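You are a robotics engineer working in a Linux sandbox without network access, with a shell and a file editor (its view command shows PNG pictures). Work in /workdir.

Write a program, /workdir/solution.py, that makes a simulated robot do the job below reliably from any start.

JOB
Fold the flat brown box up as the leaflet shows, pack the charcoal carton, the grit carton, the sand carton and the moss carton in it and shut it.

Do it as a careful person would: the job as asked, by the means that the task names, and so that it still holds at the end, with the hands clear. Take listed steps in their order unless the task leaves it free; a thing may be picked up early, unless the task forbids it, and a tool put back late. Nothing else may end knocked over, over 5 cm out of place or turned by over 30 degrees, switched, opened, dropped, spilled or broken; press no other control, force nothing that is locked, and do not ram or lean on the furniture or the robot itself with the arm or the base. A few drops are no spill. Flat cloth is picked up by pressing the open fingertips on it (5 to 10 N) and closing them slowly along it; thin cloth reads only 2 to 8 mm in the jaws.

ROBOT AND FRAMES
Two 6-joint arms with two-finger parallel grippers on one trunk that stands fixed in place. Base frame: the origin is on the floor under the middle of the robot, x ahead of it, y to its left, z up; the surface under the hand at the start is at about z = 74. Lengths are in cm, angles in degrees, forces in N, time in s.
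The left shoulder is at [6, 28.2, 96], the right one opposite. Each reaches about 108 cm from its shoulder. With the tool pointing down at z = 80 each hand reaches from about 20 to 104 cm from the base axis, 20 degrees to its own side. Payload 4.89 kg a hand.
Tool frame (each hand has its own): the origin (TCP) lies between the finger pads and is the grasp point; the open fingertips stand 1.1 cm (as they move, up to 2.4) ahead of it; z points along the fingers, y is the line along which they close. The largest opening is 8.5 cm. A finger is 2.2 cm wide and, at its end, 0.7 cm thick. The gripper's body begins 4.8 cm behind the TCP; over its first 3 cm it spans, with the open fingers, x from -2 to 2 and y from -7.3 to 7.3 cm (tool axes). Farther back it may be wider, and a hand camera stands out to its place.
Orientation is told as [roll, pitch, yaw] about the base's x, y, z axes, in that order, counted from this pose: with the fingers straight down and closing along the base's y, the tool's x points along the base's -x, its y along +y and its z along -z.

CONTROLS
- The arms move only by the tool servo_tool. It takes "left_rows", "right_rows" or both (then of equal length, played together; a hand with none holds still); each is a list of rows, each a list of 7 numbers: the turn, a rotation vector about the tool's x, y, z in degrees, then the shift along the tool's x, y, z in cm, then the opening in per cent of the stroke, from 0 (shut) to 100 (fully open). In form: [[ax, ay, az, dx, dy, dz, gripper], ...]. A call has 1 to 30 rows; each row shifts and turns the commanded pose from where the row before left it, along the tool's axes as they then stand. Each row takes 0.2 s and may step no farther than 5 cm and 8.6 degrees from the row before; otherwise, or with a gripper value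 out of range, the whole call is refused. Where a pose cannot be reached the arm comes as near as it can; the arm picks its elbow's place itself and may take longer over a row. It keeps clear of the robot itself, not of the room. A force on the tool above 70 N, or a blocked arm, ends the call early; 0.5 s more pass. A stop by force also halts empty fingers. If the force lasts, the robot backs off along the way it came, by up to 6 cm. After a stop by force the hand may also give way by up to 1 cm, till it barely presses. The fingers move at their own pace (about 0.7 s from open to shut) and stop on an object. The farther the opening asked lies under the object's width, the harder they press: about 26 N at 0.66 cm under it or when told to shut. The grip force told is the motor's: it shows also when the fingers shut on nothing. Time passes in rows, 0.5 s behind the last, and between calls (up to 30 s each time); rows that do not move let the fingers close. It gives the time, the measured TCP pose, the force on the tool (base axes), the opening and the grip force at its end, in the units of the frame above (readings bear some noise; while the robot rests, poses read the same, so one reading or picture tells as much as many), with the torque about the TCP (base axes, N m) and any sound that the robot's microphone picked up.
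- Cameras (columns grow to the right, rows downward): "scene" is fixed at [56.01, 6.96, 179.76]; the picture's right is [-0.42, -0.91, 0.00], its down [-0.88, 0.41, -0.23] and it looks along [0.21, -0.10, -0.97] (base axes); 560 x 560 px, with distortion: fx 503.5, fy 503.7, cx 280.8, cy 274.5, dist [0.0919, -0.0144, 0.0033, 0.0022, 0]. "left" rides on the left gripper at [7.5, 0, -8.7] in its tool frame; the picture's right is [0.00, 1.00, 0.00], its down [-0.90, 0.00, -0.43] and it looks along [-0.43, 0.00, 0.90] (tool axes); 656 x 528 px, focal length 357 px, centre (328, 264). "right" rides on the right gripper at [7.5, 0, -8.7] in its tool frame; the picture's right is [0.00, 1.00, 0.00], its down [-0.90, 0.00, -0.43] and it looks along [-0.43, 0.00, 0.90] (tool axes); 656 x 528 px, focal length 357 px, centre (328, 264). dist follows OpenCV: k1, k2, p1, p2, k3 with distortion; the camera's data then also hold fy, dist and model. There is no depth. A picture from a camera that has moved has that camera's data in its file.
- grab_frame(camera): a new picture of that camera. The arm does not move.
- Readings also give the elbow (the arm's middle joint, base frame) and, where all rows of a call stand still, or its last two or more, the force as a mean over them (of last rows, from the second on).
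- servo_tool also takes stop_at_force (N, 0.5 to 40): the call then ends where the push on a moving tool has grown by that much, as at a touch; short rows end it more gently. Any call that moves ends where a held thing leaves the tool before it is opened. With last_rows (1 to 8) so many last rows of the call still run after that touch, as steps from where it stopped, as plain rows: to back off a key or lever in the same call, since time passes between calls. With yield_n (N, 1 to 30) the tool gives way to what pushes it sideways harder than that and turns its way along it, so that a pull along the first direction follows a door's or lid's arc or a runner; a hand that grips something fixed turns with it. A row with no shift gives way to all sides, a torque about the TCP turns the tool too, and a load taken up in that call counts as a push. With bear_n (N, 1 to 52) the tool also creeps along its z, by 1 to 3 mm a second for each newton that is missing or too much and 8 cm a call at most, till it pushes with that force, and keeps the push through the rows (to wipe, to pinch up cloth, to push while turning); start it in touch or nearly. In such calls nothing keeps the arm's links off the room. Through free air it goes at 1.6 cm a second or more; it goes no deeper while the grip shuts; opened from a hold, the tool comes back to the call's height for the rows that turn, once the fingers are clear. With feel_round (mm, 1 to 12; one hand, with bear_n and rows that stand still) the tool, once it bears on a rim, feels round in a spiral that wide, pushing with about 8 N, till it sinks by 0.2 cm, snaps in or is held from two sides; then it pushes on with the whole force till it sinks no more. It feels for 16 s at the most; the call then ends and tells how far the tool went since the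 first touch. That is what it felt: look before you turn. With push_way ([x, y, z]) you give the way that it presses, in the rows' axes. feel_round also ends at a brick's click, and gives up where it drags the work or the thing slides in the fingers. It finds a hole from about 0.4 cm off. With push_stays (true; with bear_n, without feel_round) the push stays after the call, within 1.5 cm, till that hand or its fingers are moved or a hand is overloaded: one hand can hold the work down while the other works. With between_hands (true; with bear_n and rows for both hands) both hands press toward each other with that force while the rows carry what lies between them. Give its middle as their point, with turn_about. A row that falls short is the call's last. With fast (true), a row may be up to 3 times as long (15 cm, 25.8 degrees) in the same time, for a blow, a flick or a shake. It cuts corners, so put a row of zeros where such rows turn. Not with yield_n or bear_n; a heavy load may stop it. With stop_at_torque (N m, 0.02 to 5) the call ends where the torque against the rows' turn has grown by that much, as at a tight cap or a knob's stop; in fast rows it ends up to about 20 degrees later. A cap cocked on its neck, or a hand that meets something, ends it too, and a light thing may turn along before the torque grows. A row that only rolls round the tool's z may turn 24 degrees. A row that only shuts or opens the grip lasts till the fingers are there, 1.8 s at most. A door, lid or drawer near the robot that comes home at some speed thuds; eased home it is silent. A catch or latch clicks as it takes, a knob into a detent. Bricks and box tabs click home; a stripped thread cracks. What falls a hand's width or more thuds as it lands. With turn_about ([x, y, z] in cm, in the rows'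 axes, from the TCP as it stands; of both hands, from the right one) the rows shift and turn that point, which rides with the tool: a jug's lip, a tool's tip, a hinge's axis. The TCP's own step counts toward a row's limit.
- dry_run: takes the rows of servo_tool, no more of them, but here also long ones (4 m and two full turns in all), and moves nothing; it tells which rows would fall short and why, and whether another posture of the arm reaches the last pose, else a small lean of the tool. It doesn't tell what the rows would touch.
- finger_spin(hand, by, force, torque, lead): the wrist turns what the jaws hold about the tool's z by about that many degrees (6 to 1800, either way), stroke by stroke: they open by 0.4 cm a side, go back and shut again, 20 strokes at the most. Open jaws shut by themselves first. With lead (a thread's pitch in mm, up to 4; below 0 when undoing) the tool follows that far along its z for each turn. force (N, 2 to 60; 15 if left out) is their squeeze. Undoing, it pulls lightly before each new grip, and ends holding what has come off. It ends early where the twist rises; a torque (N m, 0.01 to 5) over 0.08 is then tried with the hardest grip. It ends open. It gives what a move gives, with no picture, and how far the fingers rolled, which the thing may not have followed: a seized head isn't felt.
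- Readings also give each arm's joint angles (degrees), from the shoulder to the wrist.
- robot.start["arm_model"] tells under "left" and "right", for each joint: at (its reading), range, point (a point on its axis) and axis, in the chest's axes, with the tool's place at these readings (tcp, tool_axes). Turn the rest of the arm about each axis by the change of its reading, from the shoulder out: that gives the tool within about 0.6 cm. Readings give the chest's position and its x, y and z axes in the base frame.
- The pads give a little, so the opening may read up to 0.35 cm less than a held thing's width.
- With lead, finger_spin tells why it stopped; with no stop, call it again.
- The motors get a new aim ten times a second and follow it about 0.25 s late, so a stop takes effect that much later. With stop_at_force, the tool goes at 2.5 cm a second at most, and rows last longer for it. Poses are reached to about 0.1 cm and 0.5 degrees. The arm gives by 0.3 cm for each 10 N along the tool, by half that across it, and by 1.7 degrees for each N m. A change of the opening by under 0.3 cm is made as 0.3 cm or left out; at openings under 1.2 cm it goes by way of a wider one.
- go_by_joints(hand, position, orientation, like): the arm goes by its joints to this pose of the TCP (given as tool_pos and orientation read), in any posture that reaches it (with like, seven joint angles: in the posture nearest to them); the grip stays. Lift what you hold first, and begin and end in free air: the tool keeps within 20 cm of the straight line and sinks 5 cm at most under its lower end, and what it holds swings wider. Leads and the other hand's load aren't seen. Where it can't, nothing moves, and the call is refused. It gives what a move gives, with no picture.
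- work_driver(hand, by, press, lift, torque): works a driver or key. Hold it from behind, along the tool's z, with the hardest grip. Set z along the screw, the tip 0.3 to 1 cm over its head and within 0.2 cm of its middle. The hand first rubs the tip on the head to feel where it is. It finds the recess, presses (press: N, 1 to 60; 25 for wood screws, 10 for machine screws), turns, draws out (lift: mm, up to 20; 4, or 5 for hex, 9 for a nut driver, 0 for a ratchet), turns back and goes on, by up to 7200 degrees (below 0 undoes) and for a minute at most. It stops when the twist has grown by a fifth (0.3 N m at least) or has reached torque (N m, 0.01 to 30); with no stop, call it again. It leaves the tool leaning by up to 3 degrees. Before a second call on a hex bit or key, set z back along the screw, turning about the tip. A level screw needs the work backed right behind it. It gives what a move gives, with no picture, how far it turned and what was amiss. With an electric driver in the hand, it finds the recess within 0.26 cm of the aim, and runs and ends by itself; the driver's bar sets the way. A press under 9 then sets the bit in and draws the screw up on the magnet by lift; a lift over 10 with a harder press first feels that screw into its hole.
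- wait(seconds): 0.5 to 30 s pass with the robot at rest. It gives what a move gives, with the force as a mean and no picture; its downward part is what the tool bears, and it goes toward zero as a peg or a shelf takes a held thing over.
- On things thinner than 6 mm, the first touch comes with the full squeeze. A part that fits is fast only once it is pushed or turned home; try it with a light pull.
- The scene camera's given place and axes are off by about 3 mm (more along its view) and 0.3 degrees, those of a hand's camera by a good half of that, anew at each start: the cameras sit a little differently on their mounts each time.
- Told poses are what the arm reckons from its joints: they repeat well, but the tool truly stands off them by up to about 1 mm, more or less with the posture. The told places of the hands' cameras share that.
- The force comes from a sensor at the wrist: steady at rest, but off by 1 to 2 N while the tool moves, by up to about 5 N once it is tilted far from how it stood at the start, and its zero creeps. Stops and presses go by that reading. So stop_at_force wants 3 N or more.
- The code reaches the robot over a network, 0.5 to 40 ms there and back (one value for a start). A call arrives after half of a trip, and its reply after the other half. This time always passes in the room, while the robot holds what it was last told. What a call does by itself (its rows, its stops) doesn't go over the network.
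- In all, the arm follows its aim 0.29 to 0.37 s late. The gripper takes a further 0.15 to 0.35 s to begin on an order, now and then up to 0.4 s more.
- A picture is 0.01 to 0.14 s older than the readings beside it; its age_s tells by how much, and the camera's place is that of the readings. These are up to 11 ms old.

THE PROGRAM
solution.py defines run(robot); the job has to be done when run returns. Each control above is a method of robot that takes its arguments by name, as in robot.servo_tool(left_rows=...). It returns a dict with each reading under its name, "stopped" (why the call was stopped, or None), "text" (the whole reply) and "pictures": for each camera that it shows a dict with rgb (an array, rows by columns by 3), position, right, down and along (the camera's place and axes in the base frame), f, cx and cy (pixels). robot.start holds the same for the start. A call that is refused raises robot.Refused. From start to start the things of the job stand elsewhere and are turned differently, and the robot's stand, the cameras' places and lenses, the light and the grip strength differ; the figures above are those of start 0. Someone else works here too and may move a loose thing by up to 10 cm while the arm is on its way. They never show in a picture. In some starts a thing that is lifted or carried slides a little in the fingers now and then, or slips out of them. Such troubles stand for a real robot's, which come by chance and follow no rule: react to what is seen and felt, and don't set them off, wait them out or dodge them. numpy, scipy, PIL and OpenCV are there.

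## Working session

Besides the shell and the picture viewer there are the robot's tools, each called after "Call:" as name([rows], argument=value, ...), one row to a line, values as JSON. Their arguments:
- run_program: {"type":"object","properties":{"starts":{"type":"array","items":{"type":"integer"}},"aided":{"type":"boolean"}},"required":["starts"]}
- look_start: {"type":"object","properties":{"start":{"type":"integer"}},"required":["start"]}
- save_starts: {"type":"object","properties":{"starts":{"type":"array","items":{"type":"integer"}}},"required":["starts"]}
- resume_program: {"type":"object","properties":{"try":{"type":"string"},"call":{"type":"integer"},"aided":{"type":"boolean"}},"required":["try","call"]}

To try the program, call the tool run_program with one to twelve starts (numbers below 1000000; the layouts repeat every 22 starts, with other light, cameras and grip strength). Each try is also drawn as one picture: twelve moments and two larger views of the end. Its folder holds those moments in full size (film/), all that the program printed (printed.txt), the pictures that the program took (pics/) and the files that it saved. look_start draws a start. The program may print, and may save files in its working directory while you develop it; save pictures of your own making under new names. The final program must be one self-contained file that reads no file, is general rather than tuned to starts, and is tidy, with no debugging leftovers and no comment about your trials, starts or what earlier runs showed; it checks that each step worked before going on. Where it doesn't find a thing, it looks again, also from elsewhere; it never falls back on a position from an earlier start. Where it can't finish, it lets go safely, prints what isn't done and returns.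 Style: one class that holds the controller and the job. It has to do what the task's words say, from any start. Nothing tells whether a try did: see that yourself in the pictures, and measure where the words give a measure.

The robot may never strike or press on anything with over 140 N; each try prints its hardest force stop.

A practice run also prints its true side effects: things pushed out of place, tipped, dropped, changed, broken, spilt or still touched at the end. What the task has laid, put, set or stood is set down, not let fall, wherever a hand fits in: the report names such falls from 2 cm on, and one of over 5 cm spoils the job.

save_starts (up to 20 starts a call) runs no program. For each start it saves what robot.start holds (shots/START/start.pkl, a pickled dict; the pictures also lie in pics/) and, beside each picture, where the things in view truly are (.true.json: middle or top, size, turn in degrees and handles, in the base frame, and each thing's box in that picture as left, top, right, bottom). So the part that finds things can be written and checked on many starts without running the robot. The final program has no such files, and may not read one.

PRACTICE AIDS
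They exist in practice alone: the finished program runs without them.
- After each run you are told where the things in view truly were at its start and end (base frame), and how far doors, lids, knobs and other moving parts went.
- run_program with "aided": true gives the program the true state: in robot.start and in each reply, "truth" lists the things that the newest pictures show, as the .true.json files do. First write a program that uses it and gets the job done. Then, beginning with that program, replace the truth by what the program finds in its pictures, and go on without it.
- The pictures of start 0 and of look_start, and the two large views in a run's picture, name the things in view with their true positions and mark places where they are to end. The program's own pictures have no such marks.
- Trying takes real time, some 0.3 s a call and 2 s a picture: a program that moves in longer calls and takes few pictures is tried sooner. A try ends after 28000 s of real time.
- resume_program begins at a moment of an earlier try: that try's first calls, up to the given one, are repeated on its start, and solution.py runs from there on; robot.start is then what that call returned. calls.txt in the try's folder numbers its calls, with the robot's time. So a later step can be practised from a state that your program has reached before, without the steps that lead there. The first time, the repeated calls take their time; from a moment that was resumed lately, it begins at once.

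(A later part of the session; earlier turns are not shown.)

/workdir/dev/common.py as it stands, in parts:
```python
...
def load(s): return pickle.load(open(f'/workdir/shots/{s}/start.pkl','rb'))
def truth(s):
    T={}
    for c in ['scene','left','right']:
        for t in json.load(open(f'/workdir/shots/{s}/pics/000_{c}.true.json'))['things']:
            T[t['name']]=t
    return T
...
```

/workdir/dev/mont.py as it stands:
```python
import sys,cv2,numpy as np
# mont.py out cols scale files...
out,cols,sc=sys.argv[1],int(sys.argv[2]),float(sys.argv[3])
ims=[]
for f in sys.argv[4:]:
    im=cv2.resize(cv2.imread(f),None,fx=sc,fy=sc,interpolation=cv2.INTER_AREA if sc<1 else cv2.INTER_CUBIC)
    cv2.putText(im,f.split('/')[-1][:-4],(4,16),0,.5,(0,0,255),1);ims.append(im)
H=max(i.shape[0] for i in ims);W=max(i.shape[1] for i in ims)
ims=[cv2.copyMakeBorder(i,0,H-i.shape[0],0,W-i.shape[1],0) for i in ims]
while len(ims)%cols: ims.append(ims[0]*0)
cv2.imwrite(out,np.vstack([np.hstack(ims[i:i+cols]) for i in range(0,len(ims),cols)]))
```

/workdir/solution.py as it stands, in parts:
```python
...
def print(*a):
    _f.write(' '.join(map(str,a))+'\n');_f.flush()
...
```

```bash
cd /workdir/dev && cat t.py; cat > tab.py <<'E'
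from common import *
for n in range(22):
    T=truth(n)
    F=min(t['centre'][1] for c in ['scene','left','right'] for t in json.load(open(f'/workdir/shots/{n}/pics/000_{c}.true.json'))['things'] if t['name']=='finial')
    b=T['flat brown box']
    s=load(n)
    print(n,'F%.0f'%F,'box',np.round(b['centre'][:2]),round((b['yaw']-180+180)%360-180),' '.join('%s(%.0f,%.0f,%.0f)'%(k[:2],*T[k]['centre'][:2],T[k]['yaw']) for k in T if 'carton' in k),'cam',np.round(s['pictures']['scene']['position']),np.round(s['pictures']['scene']['along'],2))
print(list(T.keys()))
E
python3 tab.py; cat ../runs/028_start17/solution.py | tail -25; cat ../runs/028_start17/log.txt | cut -c1-200; cat ../runs/029_start17/log.txt | cut -c1-200
```

```text
from common import *
np.set_printoptions(precision=2,suppress=True,linewidth=200)
S={}
def samp(p,P):
    q=project(p,P);H,W=p['rgb'].shape[:2];ok=(q[:,0]>0)&(q[:,0]<W-1)&(q[:,1]>0)&(q[:,1]<H-1)
    if ok.mean()<.9: return None
    q=q[ok].round().astype(int);return np.median(p['rgb'][q[:,1],q[:,0]],0)
g=np.stack(np.meshgrid(np.linspace(-1,1,9),np.linspace(-1,1,9),[0]),-1).reshape(-1,3)
for s in range(22):
    d=load(s);T=truth(s)
    for cam in('scene','left','right'):
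        p=d['pictures'][cam];vis={t['name'] for t in json.load(open(f'/workdir/shots/{s}/pics/000_{cam}.true.json'))['things'] if 'box' in t}
        for n,t in T.items():
            if ('carton' in n or n=='flat brown box') and n in vis:
                c=samp(p,(g*np.array(t['size'])*.42)@Rz(t['yaw']).T+[*t['centre'][:2],t['foot_top_z'][1]])
                if c is not None: S.setdefault(n,[]).append(c)
        b=T['flat brown box']['centre']
        P=g*[12,25,0]+[80,b[1]+15,74];q=project(p,P);H,W=p['rgb'].shape[:2];ok=(q[:,0]>0)&(q[:,0]<W-1)&(q[:,1]>0)&(q[:,1]<H-1);q=q[ok].astype(int);c=p['rgb'][q[:,1],q[:,0]].astype(float);c=c[c[:,2]>c[:,0]*1.1+3]
        if len(c)>8: S.setdefault('mat',[]).append(np.median(c,0))
for n,c in S.items():
    c=np.array(c,float)+4;f=np.stack([np.log(c[:,2]/c[:,0]),np.log(c[:,1]/np.sqrt(c[:,0]*c[:,2])),c.max(1)],1)
    print(n,len(c));print(np.percentile(f,[0,10,50,90,100],axis=0).T)
ims=[]
for s in (0,4,6,10,12,19):
    d=load(s);p=d['pictures']['scene'];im=rect(p,(0,0),0,(50,125),(-80,55),74,.25)[:,:,::-1].copy()
    for y in range(-80,55,10): cv2.line(im,(int((55-y)*4),290),(int((55-y)*4),300 if y else 270),(0,255,0))
    for x in range(50,125,10): cv2.line(im,(0,int((125-x)*4)),(10 if x!=100 else 25,int((125-x)*4)),(0,255,0))
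    ims.append(im)
cv2.imwrite('m0.png',np.vstack([np.hstack(ims[i:i+2]) for i in range(0,6,2)]))
0 F33 box [ 82. -16.] 6 ch(80,17,56) gr(98,10,-100) sa(81,8,39) mo(69,11,173) cam [ 56.   7. 180.] [ 0.21 -0.1  -0.97]
1 F33 box [ 73. -14.] 10 ch(69,13,-4) gr(82,13,149) sa(68,26,-3) mo(100,4,-60) cam [ 33.  35. 162.] [ 0.42 -0.45 -0.79]
2 F23 box [ 75. -25.] -30 ch(87,8,85) gr(67,2,25) sa(98,-3,-178) mo(97,10,-1) cam [ 31.  77. 214.] [ 0.28 -0.57 -0.77]
3 F33 box [ 81. -26.] -13 ch(82,3,33) gr(78,26,-109) sa(87,18,-117) mo(69,4,73) cam [ 44.  35. 166.] [ 0.32 -0.44 -0.84]
4 F28 box [ 82. -22.] 20 ch(80,9,-121) gr(91,4,-106) sa(90,20,-145) mo(100,6,72) cam [ 66.  48. 161.] [ 0.17 -0.57 -0.81]
5 F23 box [ 79. -22.] -14 ch(70,16,89) gr(64,-5,-106) sa(87,13,-29) mo(77,4,129) cam [ 38.  31. 162.] [ 0.34 -0.56 -0.76]
6 F38 box [78. -4.] 29 ch(78,20,-8) gr(88,18,172) sa(82,29,-57) mo(98,21,-51) cam [ 34.  38. 163.] [ 0.49 -0.4  -0.78]
7 F28 box [ 83. -17.] 16 ch(74,8,-117) gr(88,18,-14) sa(94,8,78) mo(73,21,161) cam [  7.  48. 179.] [ 0.56 -0.44 -0.7 ]
8 F43 box [76. -1.] 18 ch(71,27,168) gr(85,31,-104) sa(102,23,-171) mo(91,17,6) cam [  1. 166. 208.] [ 0.37 -0.73 -0.57]
9 F38 box [ 82. -19.] -2 ch(66,31,60) gr(74,21,60) sa(67,1,22) mo(83,22,-56) cam [ 31.  32. 163.] [ 0.43 -0.36 -0.83]
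10 F33 box [ 80. -18.] -1 ch(80,21,-110) gr(78,7,168) sa(65,9,-124) mo(100,16,-89) cam [ 24.  36. 151.] [ 0.52 -0.5  -0.69]
11 F23 box [ 77. -23.] 2 ch(71,15,-111) gr(67,1,-38) sa(88,2,-140) mo(96,-10,151) cam [ 36.  22. 161.] [ 0.4  -0.37 -0.84]
12 F23 box [ 76. -24.] 28 ch(76,5,45) gr(89,5,-86) sa(76,17,6) mo(97,-4,22) cam [ 54.   5. 183.] [ 0.23 -0.21 -0.95]
13 F33 box [ 79. -14.] 31 ch(89,8,163) gr(89,20,18) sa(100,17,0) mo(72,21,-76) cam [ 57.  66. 155.] [ 0.18 -0.68 -0.71]
14 F33 box [ 80. -13.] -17 ch(66,5,-163) gr(66,15,-28) sa(83,15,45) mo(95,15,51) cam [ 34.  39. 156.] [ 0.46 -0.46 -0.76]
15 F23 box [ 77. -27.] -16 ch(73,2,73) gr(83,17,156) sa(86,3,-106) mo(93,15,97) cam [ 43.  23. 165.] [ 0.39 -0.39 -0.83]
16 F28 box [ 84. -21.] 16 ch(81,22,58) gr(100,4,-124) sa(84,14,9) mo(74,10,6) cam [-14.  52. 216.] [ 0.56 -0.39 -0.73]
17 F43 box [80. -7.] -6 ch(67,17,89) gr(84,20,-45) sa(81,36,-126) mo(100,22,-151) cam [ 70.  74. 143.] [ 0.15 -0.72 -0.67]
18 F33 box [ 76. -13.] 16 ch(69,27,163) gr(75,13,120) sa(95,8,-163) mo(103,16,-178) cam [ 47.  38. 163.] [ 0.37 -0.47 -0.8 ]
19 F43 box [85. -6.] -22 ch(64,4,83) gr(76,23,-15) sa(94,25,40) mo(67,26,-156) cam [ 57.  -7. 180.] [ 0.21  0.11 -0.97]
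20 F23 box [ 76. -31.] 3 ch(64,-3,-47) gr(82,2,167) sa(73,3,132) mo(92,8,-104) cam [ 55.  28. 162.] [ 0.2  -0.51 -0.84]
21 F28 box [ 81. -24.] -1 ch(81,16,-110) gr(74,6,140) sa(102,11,119) mo(88,5,-83) cam [ 13.  59. 170.] [ 0.52 -0.59 -0.62]
['flat brown box', 'charcoal carton', 'flat brown box inside', 'grit carton', 'sand carton', 'moss carton', 'corner post', 'finial', 'flat brown box right side', 'post holder']
        way=[s.at(H+out*r0[0]*(1-t)+.15*out+UP*(r0[1]+(r-r0[1])*t)+V(0,dv*t*t,0),R,0,out) for t in np.linspace(0,1,6)[1:]]
        def face(a):
            n=out*sind(a)-UP*cosd(a);return s.at(H+V(0,dv,0)+r*(out*cosd(a)+UP*sind(a))+.15*n,R,0,out)
        way+=[face(a) for a in np.linspace(90,top,9)[1:]]
        s.go(h,way+[(None,)]*dwell,step=1.2);s.say(h,' folded');s.look(h);s.hinges()
        s.go(h,[face(a) for a in np.linspace(top,80,5)]+[s.at(H+V(0,dv,0)+out*3+UP*(r+1),R,0,out)],step=2);s.look(h);s.hinges()
def run(robot):
    c=Job(robot);c.sync('left')
    if 'mock' in vars(robot): c.go('left',[c.at((0,2,.6),ori(0,25,(0,1)))]);c.go('right',[c.at((0,-35,3),ori(90))])
    def see(t=''):
        c.look('scene');c.look('right');c.hinges(t)
    c.unhold('left');RL=ori(-90,45,(0,1))
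    c.go('left',[c.at((0,3,9),ori(0,25,(0,1))),c.at((0,12,9),RL,70),c.at((0,11,4.5),RL,70),c.at((0,8.9,4.5),RL,70,(0,1,0))])
    def q(g,r,lean,b=None):
        b=np.interp(g,[22,106,135,160,180],[24,30,62,80,88]) if b is None else b
        H=V(0,-8.65-5.3*cosd(b),.15+5.3*sind(b));n=V(0,-sind(g),-cosd(g))
        return c.at(H+r*V(0,-cosd(g),sind(g))+.15*n,ori(90,lean,(0,-1)),0,n)
    def corner(g,lean):
        R=ori(90,lean,(0,-1));p=V(0,-13.5,2.3)+16*V(0,-cosd(g),sind(g))
        return c.at(p+2*R[:,2]+1.1*R[:,0],R)
    c.go('right',[c.at((0,-32,6.4),ori(90))]+[corner(g,l) for g,l in((22,0),(32,0),(42,5),(52,15),(62,25))]+[q(70,13,30),q(85,12,30),q(100,12,30)],step=2);c.say('right','100');see()
    for g in(112,124,136,148,160,170,180,183):
        c.go('right',[q(g,12,30)],step=1);c.say('right',str(g));see()
    c.go('right',[(None,)]*10);c.go('right',[q(150,12,30)],step=1);see('free')
    c.go('left',[c.at((0,14,10),RL,70)]);robot.wait(seconds=5);see('later');c.look('left')
 box [73.1, -5.1, 74.1] 179.0 0 BW=25 FW=90 IW=85 LBE=94 LLW=91 LS=90 L=-2 LF=78 RBE=94 RFE=90 RLW=86 RS=90 WT=95
100 t=347.4 r tip[  0.15 -12.17  14.8 ] F[ 0.73 -1.59 -0.9 ] w0.0 g11.4
 box [73.1, -5.1, 74.2] 179.0 1 BW=25 FW=90 IW=86 LBE=94 LLW=91 LS=90 L=-3 LF=78 RBE=94 RFE=90 RLW=86 RS=90 WT=93
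112 t=348.7 r tip[ 0.07 -9.18 14.78] F[ 0.93 -1.58 -0.8 ] w0.0 g11.0
 box [73.1, -5.1, 74.2] 179.0 0 BW=91 FW=90 IW=86 LBE=94 LLW=91 LS=90 L=2 LF=78 RBE=94 RFE=90 RLW=86 RS=90 WT=93
124 t=350.2 r tip[ 0.09 -5.93 14.53] F[ 1.52 -1.07 -0.2 ] w0.0 g10.9
 box [73.1, -5.2, 74.4] 179.0 1 BW=91 FW=90 IW=86 LBE=94 LLW=91 LS=90 L=20 LF=78 RBE=94 RFE=90 RLW=86 RS=90 WT=93
136 t=351.7 r tip[ 0.15 -2.8  13.55] F[ 0.43 -1.79  0.2 ] w0.0 g10.9
 box [73.1, -5.4, 74.8] 179.0 4 BW=91 FW=90 IW=86 LBE=95 LLW=91 LS=90 L=38 LF=78 RBE=94 RFE=90 RLW=86 RS=90 WT=93
148 t=353.2 r tip[ 0.19 -0.32 11.77] F[ 1.13 -1.48  0.6 ] w0.0 g11.2
 box [73.1, -5.4, 74.7] 179.0 4 BW=91 FW=90 IW=86 LBE=95 LLW=91 LS=90 L=54 LF=78 RBE=94 RFE=90 RLW=88 RS=90 WT=93
160 t=354.6 r tip[0.18 1.5  9.8 ] F[ 0.83 -1.69  0.1 ] w0.0 g11.4
 box [73.1, -5.1, 74.1] 179.0 0 BW=91 FW=90 IW=86 LBE=95 LLW=91 LS=90 L=67 LF=78 RBE=94 RFE=90 RLW=88 RS=90 WT=93
170 t=355.9 r tip[0.23 2.28 8.53] F[-1.48 -6.83  9.3 ] w0.0 g11.0
 box [73.2, -5.0, 74.1] 179.0 0 BW=91 FW=90 IW=86 LBE=95 LLW=91 LS=90 L=75 LF=78 RBE=94 RFE=90 RLW=88 RS=90 WT=93
  OFF right [ 0.22 -0.66  1.84] [-10.3 -17.6  39.7]
180 t=357.0 r tip[0.24 2.49 7.98] F[ -9.99 -17.78  39.7 ] w0.0 g10.6
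 box [73.2, -4.9, 74.1] 179.0 0 BW=91 FW=90 IW=86 LBE=95 LLW=91 LS=90 L=78 LF=73 RBE=94 RFE=90 RLW=88 RS=90 WT=93
  stopped: stopped in row 3 (right hand): the force on the tool passed its limit at 79 N (the readings are from after the stop); the commanded pose is now the measured one
183 t=358.2 r tip[0.28 2.59 7.58] F[-1.53 -3.93  4.6 ] w0.0 g10.5
 box [73.3, -4.8, 74.1] 180.0 0 BW=91 FW=90 IW=87 LBE=95 LLW=91 LS=90 L=81 LF=67 RBE=94 RFE=90 RLW=88 RS=90 WT=92
free box [73.3, -4.9, 74.1] 180.0 0 BW=84 FW=90 IW=87 LBE=95 LLW=91 LS=90 L=64 LF=67 RBE=94 RFE=90 RLW=88 RS=90 WT=92
  OFF left [ 0.02  0.64 -1.36] [ 0.2 -0.7 -0.1]
later box [73.3, -4.9, 74.1] 180.0 0 BW=84 FW=90 IW=87 LBE=95 LLW=91 LS=90 L=64 LF=67 RBE=94 RFE=90 RLW=88 RS=90 WT=92
 box [73.1, -5.1, 74.1] 179.0 0 BW=91 FW=90 IW=86 LBE=95 LLW=91 LS=90 L=67 LF=78 RBE=96 RFE=90 RLW=88 RS=90 WT=93
pre box [72.9, -3.9, 74.1] 179.0 0 BW=91 FW=90 IW=86 LBE=95 LLW=91 LS=90 L=68 LF=78 RBE=96 RFE=90 RLW=88 RS=90 WT=93
tuck t=357.2 l tip[-0.01  7.4   7.3 ] F[0.07 1.6  0.4 ] w5.96 g0.6
 box [72.9, -4.2, 74.1] 179.0 0 BW=90 FW=90 IW=86 LBE=95 LLW=91 LS=90 L=70 LF=128 RBE=96 RFE=90 RLW=88 RS=90 WT=93
169 t=358.7 r tip[0.01 3.05 8.72] F[-0.36 -2.31  9.9 ] w0.0 g10.5
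 box [72.9, -4.2, 74.1] 179.0 0 BW=91 FW=90 IW=86 LBE=95 LLW=91 LS=90 L=74 LF=150 RBE=96 RFE=90 RLW=88 RS=90 WT=93
 box [72.9, -4.1, 74.1] 179.0 0 BW=90 FW=90 IW=86 LBE=95 LLW=91 LS=90 L=78 LF=97 RBE=96 RFE=90 RLW=88 RS=90 WT=93
174 t=361.1 r tip[-0.03  4.27  7.39] F[ 0.71 -0.79  0.  ] w0.0 g10.6
 box [73.0, -3.2, 74.1] 179.0 0 BW=91 FW=90 IW=86 LBE=95 LLW=91 LS=90 L=82 LF=96 RBE=96 RFE=90 RLW=88 RS=90 WT=93
179 t=362.4 r tip[-0.02  4.4   6.38] F[1.5  0.13 0.6 ] w0.0 g10.9
 box [73.0, -3.2, 74.1] 179.0 0 BW=91 FW=90 IW=86 LBE=95 LLW=91 LS=90 L=88 LF=92 RBE=96 RFE=90 RLW=88 RS=90 WT=93
181.5 t=363.6 r tip[-0.04  4.41  5.88] F[1.39 0.72 0.5 ] w0.0 g11.1
 box [73.0, -3.2, 74.1] 179.0 0 BW=91 FW=90 IW=86 LBE=95 LLW=91 LS=90 L=91 LF=90 RBE=96 RFE=90 RLW=88 RS=90 WT=93
free box [73.0, -3.2, 74.1] 179.0 0 BW=88 FW=90 IW=86 LBE=94 LLW=91 LS=90 L=90 LF=90 RBE=96 RFE=90 RLW=88 RS=90 WT=93
free box [73.0, -3.2, 74.1] 179.0 0 BW=88 FW=90 IW=86 LBE=93 LLW=91 LS=90 L=92 LF=87 RBE=96 RFE=90 RLW=88 RS=90 WT=93
later box [73.0, -3.2, 74.1] 179.0 0 BW=88 FW=90 IW=86 LBE=93 LLW=91 LS=90 L=92 LF=87 RBE=96 RFE=90 RLW=88 RS=90 WT=93
```

View /workdir/start0/pics/000_scene.png

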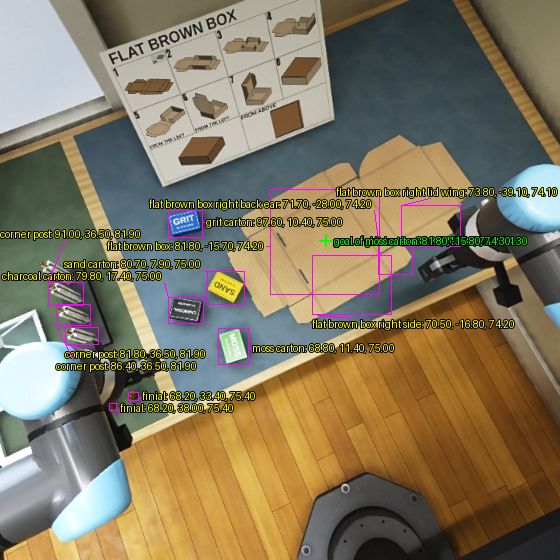

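```bash
cd /workdir && ls runs/028_start17/pics | head -30; ls runs/014_start8/pics | wc -l; python3 dev/mont.py dev/a.png 3 0.7 shots/3/pics/000_left.png shots/19/pics/000_left.png shots/12/pics/000_right.png $(ls runs/014_start8/pics/*left.png | tail -2|head -1) $(ls runs/014_start8/pics/*right.png | tail -3 | head -1) $(ls runs/029_start17/pics/*left.png | tail -1); cut -c1-250 runs/014_start8/log.txt | head -12; python3 -c "
import pickle;M=pickle.load(open('shots/0/start.pkl','rb'));print(M['arm_model']['left']);print({k:v for k,v in M['pictures']['left'].items() if k!='rgb'})"
```

```text
244_left.json
244_left.png
249_scene.json
249_scene.png
250_right.json
250_right.png
252_scene.json
252_scene.png
253_right.json
253_right.png
255_scene.json
255_scene.png
256_right.json
256_right.png
258_scene.json
258_scene.png
259_right.json
259_right.png
261_scene.json
261_scene.png
262_right.json
262_right.png
264_scene.json
264_scene.png
265_right.json
265_right.png
267_scene.json
267_scene.png
268_right.json
268_right.png
30
 box [75.6, -1.2, 74.1] -162.0 0 
 t=7.0 | l p[71.21  4.96 76.87] e[0.24 0.38 0.85] r0.6 F[ 0.   7.  15.6] w0.0 | r p[ 76.51 -26.74  76.67] e[0.27 0.25 0.89] r0.6 F[ 5.4  4.4 14.5] w0.0
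 box [74.0, -5.9, 74.2] -167.0 0 
 t=10.3 | l p[70.02 -1.97 79.56] e[ 0.02  0.02 -0.06] r0.3 F[-0.5  0.7  0.1] w0.0 | r p[ 69.97 -33.96  79.32] e[-0.03  0.04 -0.06] r0.1 F[-1.   0.4 -0.6] w0.0
 box [71.9, -12.0, 74.2] -174.0 0 WT=1
dragged box [71.9, -12.0, 74.2] -174.0 0 WT=1
hold t=14.3 l tip[0.05 2.04 0.94] F[-8.85  3.85 34.  ] w0.0 g31.3
 edge d=0.72 z=-0.15 t=20.8 r tip[-14.32  -1.04  -0.19] F[-13.19  -3.04   3.4 ] w0.0 g34.2
 edge d=0.92 z=-0.15 t=21.9 r tip[-14.22  -1.07  -0.19] F[-15.97  -2.75   4.6 ] w0.0 g33.5
 lifted t=24.3 r tip[-12.76  -1.07   3.19] F[-16.1   -3.94   6.8 ] w0.0 g33.4
 folded t=38.2 r tip[-5.2  -0.98  1.35] F[-6.76 -0.19 28.  ] w0.0 g33.5
held box [72.2, -12.0, 74.1] -174.0 0 RBE=-79 RFE=-79 RS=161
{'at': [0.16, 20.65, 0.0, 88.65, 109.34, 90.0, 0.16], 'range': [[-170.0, 170.0], [-95.0, 112.0], [0.0, 0.0], [2.0, 164.0], [-66.0, 273.0], [-170.0, 170.0], [-175.0, 175.0]], 'point': [[6.0, 42.0, 0.0], [5.96, 28.2, 0.0], [5.96, 28.2, 0.0], [20.98, 41.26, 39.77], [57.98, 41.16, 26.81], [57.95, 28.46, 26.81], [67.95, 28.43, 16.82]], 'axis': [[0.0, 0.0, -1.0], [0.0028, 1.0, 0.0], [0.0, 0.0, 0.0], [0.0028, 1.0, 0.0], [-0.0028, -1.0, 0.0], [1.0, -0.0028, 0.0006], [-0.0006, 0.0, 1.0]], 'slides': [False, False, False, False, False, False, False], 'tcp': [67.96, 28.43, 2.61], 'tool_axes': [[-1.0, 0.0, -0.0006], [0.0, 1.0, 0.0], [0.0006, 0.0, -1.0]]}
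{'position': array([ 60.46,  28.43, 107.28]), 'right': array([-1.e-03,  1.e+00,  3.e-04]), 'down': array([9.028e-01, 8.000e-04, 4.300e-01]), 'along': array([ 4.300e-01,  7.000e-04, -9.028e-01]), 'f': 356.8, 'cx': 328.0, 'cy': 264.0, 'age_s': 0.04}
```

View /workdir/dev/a.png

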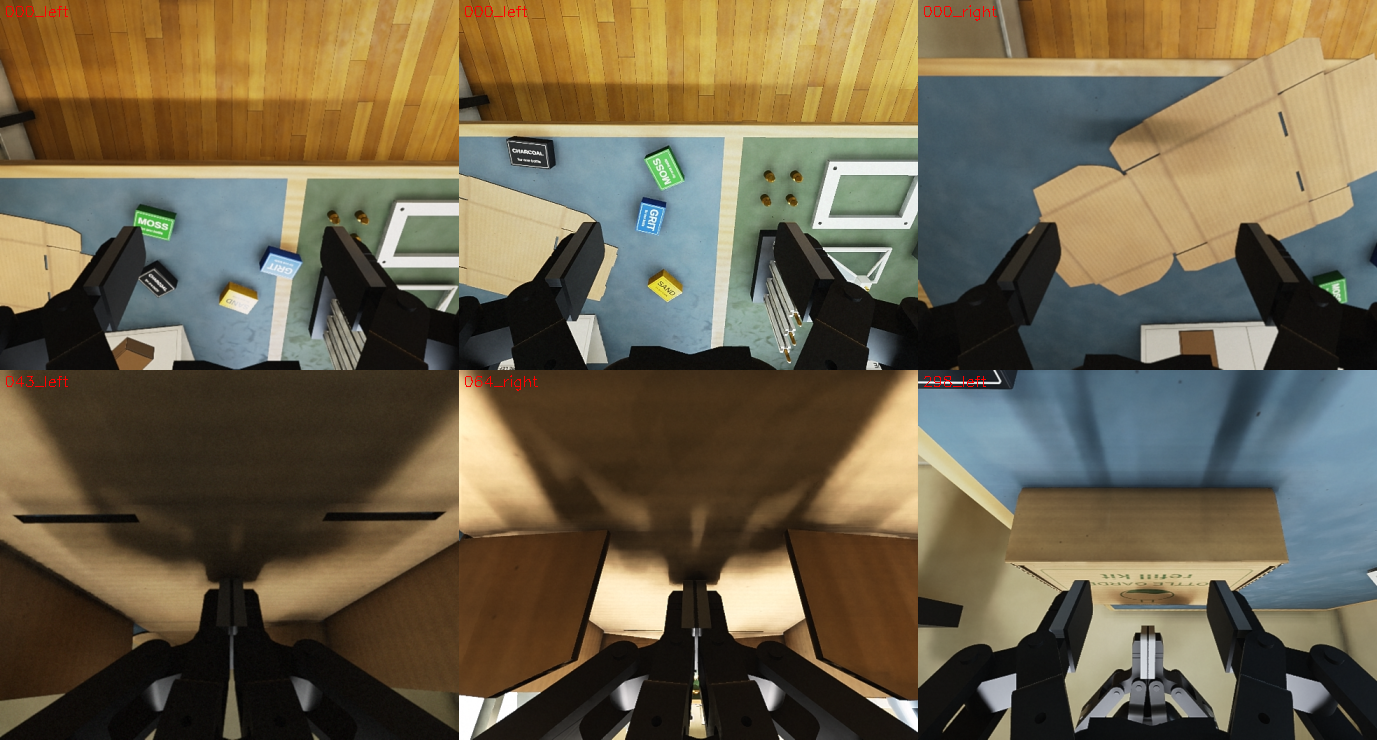

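```bash
cd /workdir/runs && for r in 014_start17 016_start17 017_start17 020_start17 ; do echo == $r; cut -c1-130 $r/log.txt | grep -v truth | sed -e "s/ LFE=90//;s/ RFE=90//;s/ LS=90//;s/ RS=90//;s/ FW=90//;s/box \[[^]]*\]//" | head -52; done
```

```text
== 014_start17
  174.0 0 
 t=7.6 | l p[76.32  1.7  76.88] e[0.29 0.24 0.86] r0.6 F[ 5.6  4.4 12.7] w0.0 | r p[ 74.46 -30.4   76.65] e[0.19 0.1  0.87] r0.7 F
  177.0 0 
 t=10.9 | l p[69.97 -1.99 79.65] e[-0.03  0.    0.03] r0.2 F[ 0.1 -0.4  0.1] w0.0 | r p[ 69.95 -34.03  79.45] e[-0.05 -0.03  0.07]
  179.0 0 
dragged  179.0 0 
hold t=14.9 l tip[0.08 2.02 0.9 ] F[-9.65  2.73 34.8 ] w0.0 g11.0
 edge d=0.72 z=-0.15 t=21.4 r tip[-14.33  -1.06  -0.09] F[-11.58  -1.     3.5 ] w0.0 g16.0
 edge d=1.01 z=-0.15 t=22.4 r tip[-14.18  -1.09  -0.08] F[-14.87  -1.66   5.4 ] w0.0 g15.3
 edge d=1.15 z=-0.15 t=23.5 r tip[-14.13  -1.07  -0.1 ] F[-16.54  -3.69   6.3 ] w0.0 g14.9
 lifted t=26.0 r tip[-12.78  -1.1    3.13] F[-19.62  -4.54   9.1 ] w0.0 g15.5
 folded t=40.1 r tip[-5.16 -1.    1.3 ] F[-4.65 -3.08 27.1 ] w0.0 g15.0
held  180.0 0 RBE=-79 RFE=-79 RS=161
free  180.0 0 RBE=-44 RFE=-44 RS=95
 edge d=0.72 z=-0.15 t=48.3 r tip[14.34 -1.04  0.01] F[13.  -0.8  0.1] w0.0 g15.5
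 edge d=0.98 z=-0.16 t=49.4 r tip[14.14 -1.13  0.03] F[17.3 -1.5  0.7] w0.0 g15.0
 lifted t=51.9 r tip[12.71 -1.15  3.58] F[13.5 -2.5  6. ] w0.0 g15.7
 folded t=65.9 r tip[ 5.34 -0.95  1.37] F[-2.9 -1.7 24.9] w0.0 g15.2
held  179.0 0 LBE=-78 LFE=-78 LS=161 RBE=-44 RFE=-44 RS=95
free  179.0 0 LBE=-43 LFE=-44 LS=94 RBE=-44 RFE=-44 RS=95
 ear t=78.4 r tip[ 5.31 -5.66  2.52] F[-0.59 -0.61  0.1 ] w0.0 g15.8
free  179.0 0 LBE=78 LFE=-43 LS=86 RBE=-44 RFE=-44 RS=95
 ear t=88.9 r tip[-5.4  -5.7   2.59] F[ 1.03 -1.68  0.1 ] w0.0 g15.4
free  179.0 0 LBE=78 LFE=-43 LS=86 RBE=79 RFE=-44 RS=86
hold t=100.5 r tip[-0.01 -3.59  0.84] F[-8.49 -0.75 34.6 ] w0.0 g11.2
 ear t=110.6 l tip[5.49 5.53 2.62] F[-0.4  -0.11  0.5 ] w0.0 g15.7
free  179.0 0 LBE=78 LFE=81 LS=85 RBE=79 RFE=-44 RS=86
 ear t=121.0 l tip[-5.29  5.52  2.6 ] F[1.2  0.12 0.4 ] w0.0 g15.5
free  179.0 0 LBE=78 LFE=81 LS=85 RBE=79 RFE=78 RS=87
 edge d=0.56 z=-0.15 t=127.5 l tip[ 0.12 20.26 -0.03] F[-0.6  11.49  2.  ] w0.0 g15.7
 edge d=0.66 z=-0.15 t=128.6 l tip[ 0.14 20.22 -0.03] F[-0.64 13.49  2.3 ] w0.0 g16.0
 lifted t=132.5 l tip[ 0.07 17.18  6.68] F[ 0.29  0.61 -0.3 ] w0.0 g16.0
 edge d=0.56 z=-0.15 t=137.7 l tip[ 0.11 20.21 -0.04] F[-0.4  11.19  1.6 ] w0.0 g15.5
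 edge d=0.70 z=-0.15 t=138.8 l tip[ 0.13 20.17 -0.04] F[-1.35 14.28  2.2 ] w0.0 g16.4
 lifted t=142.7 l tip[ 0.16 17.32  6.65] F[2.34 3.34 0.3 ] w0.0 g15.9
  179.0 0 FW=5 LBE=78 LFE=81 LS=85 RBE=79 RFE=78 RS=87 WT=4
 folded t=155.0 l tip[0.07 9.39 9.83] F[0.57 1.61 1.2 ] w0.0 g16.5
  179.0 0 FW=77 IW=9 LBE=78 LFE=88 LS=84 RBE=79 RFE=88 RS=84 WT=23
== 016_start17
  179.0 0 IW=44 LBE=78 RBE=79 WT=96
start t=174.0 l tip[-0.02  7.14  2.3 ] F[ 1.21 -0.28  2.7 ] w3.52 g0.2
  stopped: stopped in row 7 (left hand): the held thing left the tool; the commanded pose is now the measured one
low t=176.4 l tip[-0.    7.42  0.75] F[ 0.02 -1.4   0.2 ] w2.76 g2.0
  179.0 0 IW=61 LBE=78 RBE=79 WT=97
pinch t=178.1 l tip[-0.    7.76  0.8 ] F[ 0.12 -1.4   0.2 ] w2.12 g16.6
  179.0 0 FW=89 IW=82 LBE=78 RBE=79 WT=84
v8.0 t=179.4 l tip[-0.03  8.01  0.83] F[-0.98 -0.92  1.2 ] w1.6 g17.4
  179.0 0 FW=89 IW=98 LBE=78 RBE=79 WT=74
v8.2 t=181.5 l tip[-0.02  8.34  0.83] F[1.15 2.92 1.3 ] w0.92 g20.6
  179.0 0 IW=109 LBE=78 RBE=79 WT=71
v8.4 t=182.8 l tip[-0.02  8.34  0.83] F[-0.58 -1.11  0.1 ] w0.92 g20.7
  179.0 0 IW=109 LBE=78 RBE=78 WT=71
v8.6 t=184.1 l tip[-0.01  8.35  0.83] F[ 1.12 -6.58  1.  ] w0.92 g20.4
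  179.0 0 IW=109 LBE=78 RBE=78 WT=72
v8.8 t=185.4 l tip[-0.02  8.38  0.84] F[  1.6  -11.67   0.3 ] w0.92 g20.9
  179.0 0 IW=108 LBE=78 RBE=78 WT=72
open t=187.9 l tip[-0.01  8.36  0.91] F[ 0.3   0.01 -0.4 ] w2.52 g0.1
  179.0 0 IW=104 LBE=78 RBE=78 WT=75
  179.0 0 IW=103 LBE=78 RBE=78 WT=76
== 017_start17
  179.0 0 IW=109 LBE=78 RBE=78 WT=71
tilted t=190.5 l tip[ 0.12 17.5   1.39] F[ 0.3   0.11 -0.8 ] w0.92 g21.1
  179.0 9 BW=-2 IW=108 LBE=78 RBE=78 WT=72
  note: the right forearm leant on something, up to 26 N
  stopped: stopped in row 3 (right hand): the arm was blocked (forearm on something outside); the commanded pose is now the measur
under t=191.6 r tip[ -3.89 -38.9   21.39] F[ 1.12 -0.88 -0.2 ] w0.0 g15.2
  179.0 9 BW=-2 IW=108 LBE=78 RBE=78 WT=72
  note: the right forearm leant on something, up to 10 N
down t=193.1 l tip[0.16 8.36 0.82] F[0.86 2.02 3.1 ] w0.92 g20.5
  179.0 0 IW=108 LBE=78 RBE=78 WT=73
  note: the right forearm leant on something, up to 52 N hardest press of base, trunk or arm so far: 39 N
  stopped: stopped in row 3 (right hand): the arm was blocked (forearm on something outside); the commanded pose is now the measur
b12 t=195.0 r tip[ -3.55 -36.85  20.5 ] F[ 0.52 -1.09 -0.8 ] w0.0 g15.1
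  179.0 0 IW=107 LBE=78 RBE=78 WT=73
  note: the right forearm leant on something, up to 39 N hardest press of base, trunk or arm so far: 39 N
  stopped: stopped in row 6 (right hand): the arm was blocked; the commanded pose is now the measured one
b24 t=196.6 r tip[ -2.2  -33.25  17.45] F[ 1.42 -0.88 -0.6 ] w0.0 g15.3
  179.0 0 IW=107 LBE=78 RBE=78 WT=73
  note: the right forearm leant on something, up to 14 N hardest press of base, trunk or arm so far: 39 N
b36 t=199.8 r tip[ -0.07 -22.09  14.07] F[ 1.21 -0.28 -1.8 ] w0.0 g15.2
  179.0 0 IW=107 LBE=78 RBE=78 WT=73
  note: hardest press of base, trunk or arm so far: 39 N
b48 t=201.3 r tip[ -0.05 -16.55  12.19] F[ 1.7  -0.07 -0.9 ] w0.0 g14.9
  179.0 0 IW=107 LBE=78 RBE=78 WT=73
  note: hardest press of base, trunk or arm so far: 39 N
b60 t=202.6 r tip[ -0.11 -13.07   9.61] F[ 1.62 -0.97 -1.2 ] w0.0 g15.6
  179.0 0 IW=107 LBE=78 RBE=78 WT=73
  note: hardest press of base, trunk or arm so far: 39 N
b75 t=203.9 r tip[ -0.04 -10.76   6.38] F[ 1.61 -0.77 -1.2 ] w0.0 g15.6
  179.0 0 IW=107 LBE=78 RBE=78 WT=73
  note: hardest press of base, trunk or arm so far: 39 N
b92 t=205.0 r tip[-0.07 -9.28  4.67] F[ 1.71 -0.47 -2.1 ] w0.0 g15.5
  179.0 0 IW=107 LBE=78 RBE=78 WT=73
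  note: hardest press of base, trunk or arm so far: 39 N
b99 t=205.9 r tip[-0.01 -8.62  4.66] F[ 2.11 -0.36 -1.3 ] w0.0 g15.2
  179.0 0 IW=107 LBE=78 RBE=78 WT=73
  note: hardest press of base, trunk or arm so far: 39 N
  note: hardest press of base, trunk or arm so far: 39 N
  179.0 0 IW=107 LBE=78 RBE=78 WT=73
== 020_start17
  179.0 0 IW=98 LBE=78 RBE=78 WT=81
pinch t=205.9 l tip[-0.05  8.33  0.77] F[0.4  0.11 0.3 ] w0.92 g20.7
  OFF right [ 0.   -0.01  1.81] [ 0.1 -0.7 -0.3]
 ear t=218.8 r tip[ 6.99 -4.45  2.49] F[-0.48 -1.01 -1.4 ] w0.0 g15.1
  179.0 0 IW=99 LBE=95 RBE=78 WT=81
 ear t=231.3 r tip[-7.29 -4.53  2.57] F[ 2.82 -0.85 -0.8 ] w0.0 g15.1
  178.0 0 IW=99 LBE=95 RBE=96 WT=81
tilted t=239.0 l tip[-0.11 16.45  3.67] F[ 0.3  -0.09 -0.9 ] w0.92 g21.3
  179.0 4 IW=99 LBE=95 RBE=96 WT=81
under t=240.8 r tip[ -6.78 -12.73   1.05] F[-1.74  2.07 -0.2 ] w0.0 g15.4
  -179.0 4 BW=-5 IW=99 LBE=95 L=-2 RBE=96 WT=81
down t=242.9 l tip[-0.01  8.35  0.71] F[-3.45  3.04 21.3 ] w1.36 g18.9
 t=242.9 r tip[ -6.79 -12.77   1.  ] F[-2.01  0.37 -0.6 ] w0.0 g11.8
  -179.0 8 BW=6 IW=99 LBE=95 L=-6 RBE=96 RLW=-4 WT=82
b50 t=244.1 r tip[ -6.82 -12.41   2.17] F[-2.73 -4.15 -4.2 ] w0.0 g15.1
  -179.0 11 BW=6 IW=99 LBE=95 L=-6 RBE=96 RLW=-3 WT=82
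b70 t=245.4 r tip[ -6.86 -11.52   3.26] F[-4.59 -6.08 -4.8 ] w0.0 g15.7
  -179.0 14 BW=10 IW=98 LBE=95 L=-5 RBE=96 RLW=-2 WT=82
b85 t=246.5 r tip[ -6.83 -10.71   3.88] F[-4.53 -9.88 -5.8 ] w0.0 g15.0
  -180.0 16 BW=15 IW=98 LBE=95 L=-3 RBE=96 RLW=-2 WT=82
b92 t=247.4 r tip[ -6.86 -10.24   3.96] F[ -6.79 -12.22  -5.4 ] w0.0 g15.1
  -180.0 17 BW=16 IW=98 LBE=95 L=-2 RBE=96 RLW=-2 WT=82
b98 t=248.3 r tip[-6.87 -9.85  4.15] F[ -6.19 -11.81  -6.5 ] w0.0 g15.8
  -180.0 18 BW=14 IW=98 LBE=95 L=-2 RBE=96 RLW=-2 WT=82
  179.0 0 IW=98 LBE=95 RBE=96 WT=82
```

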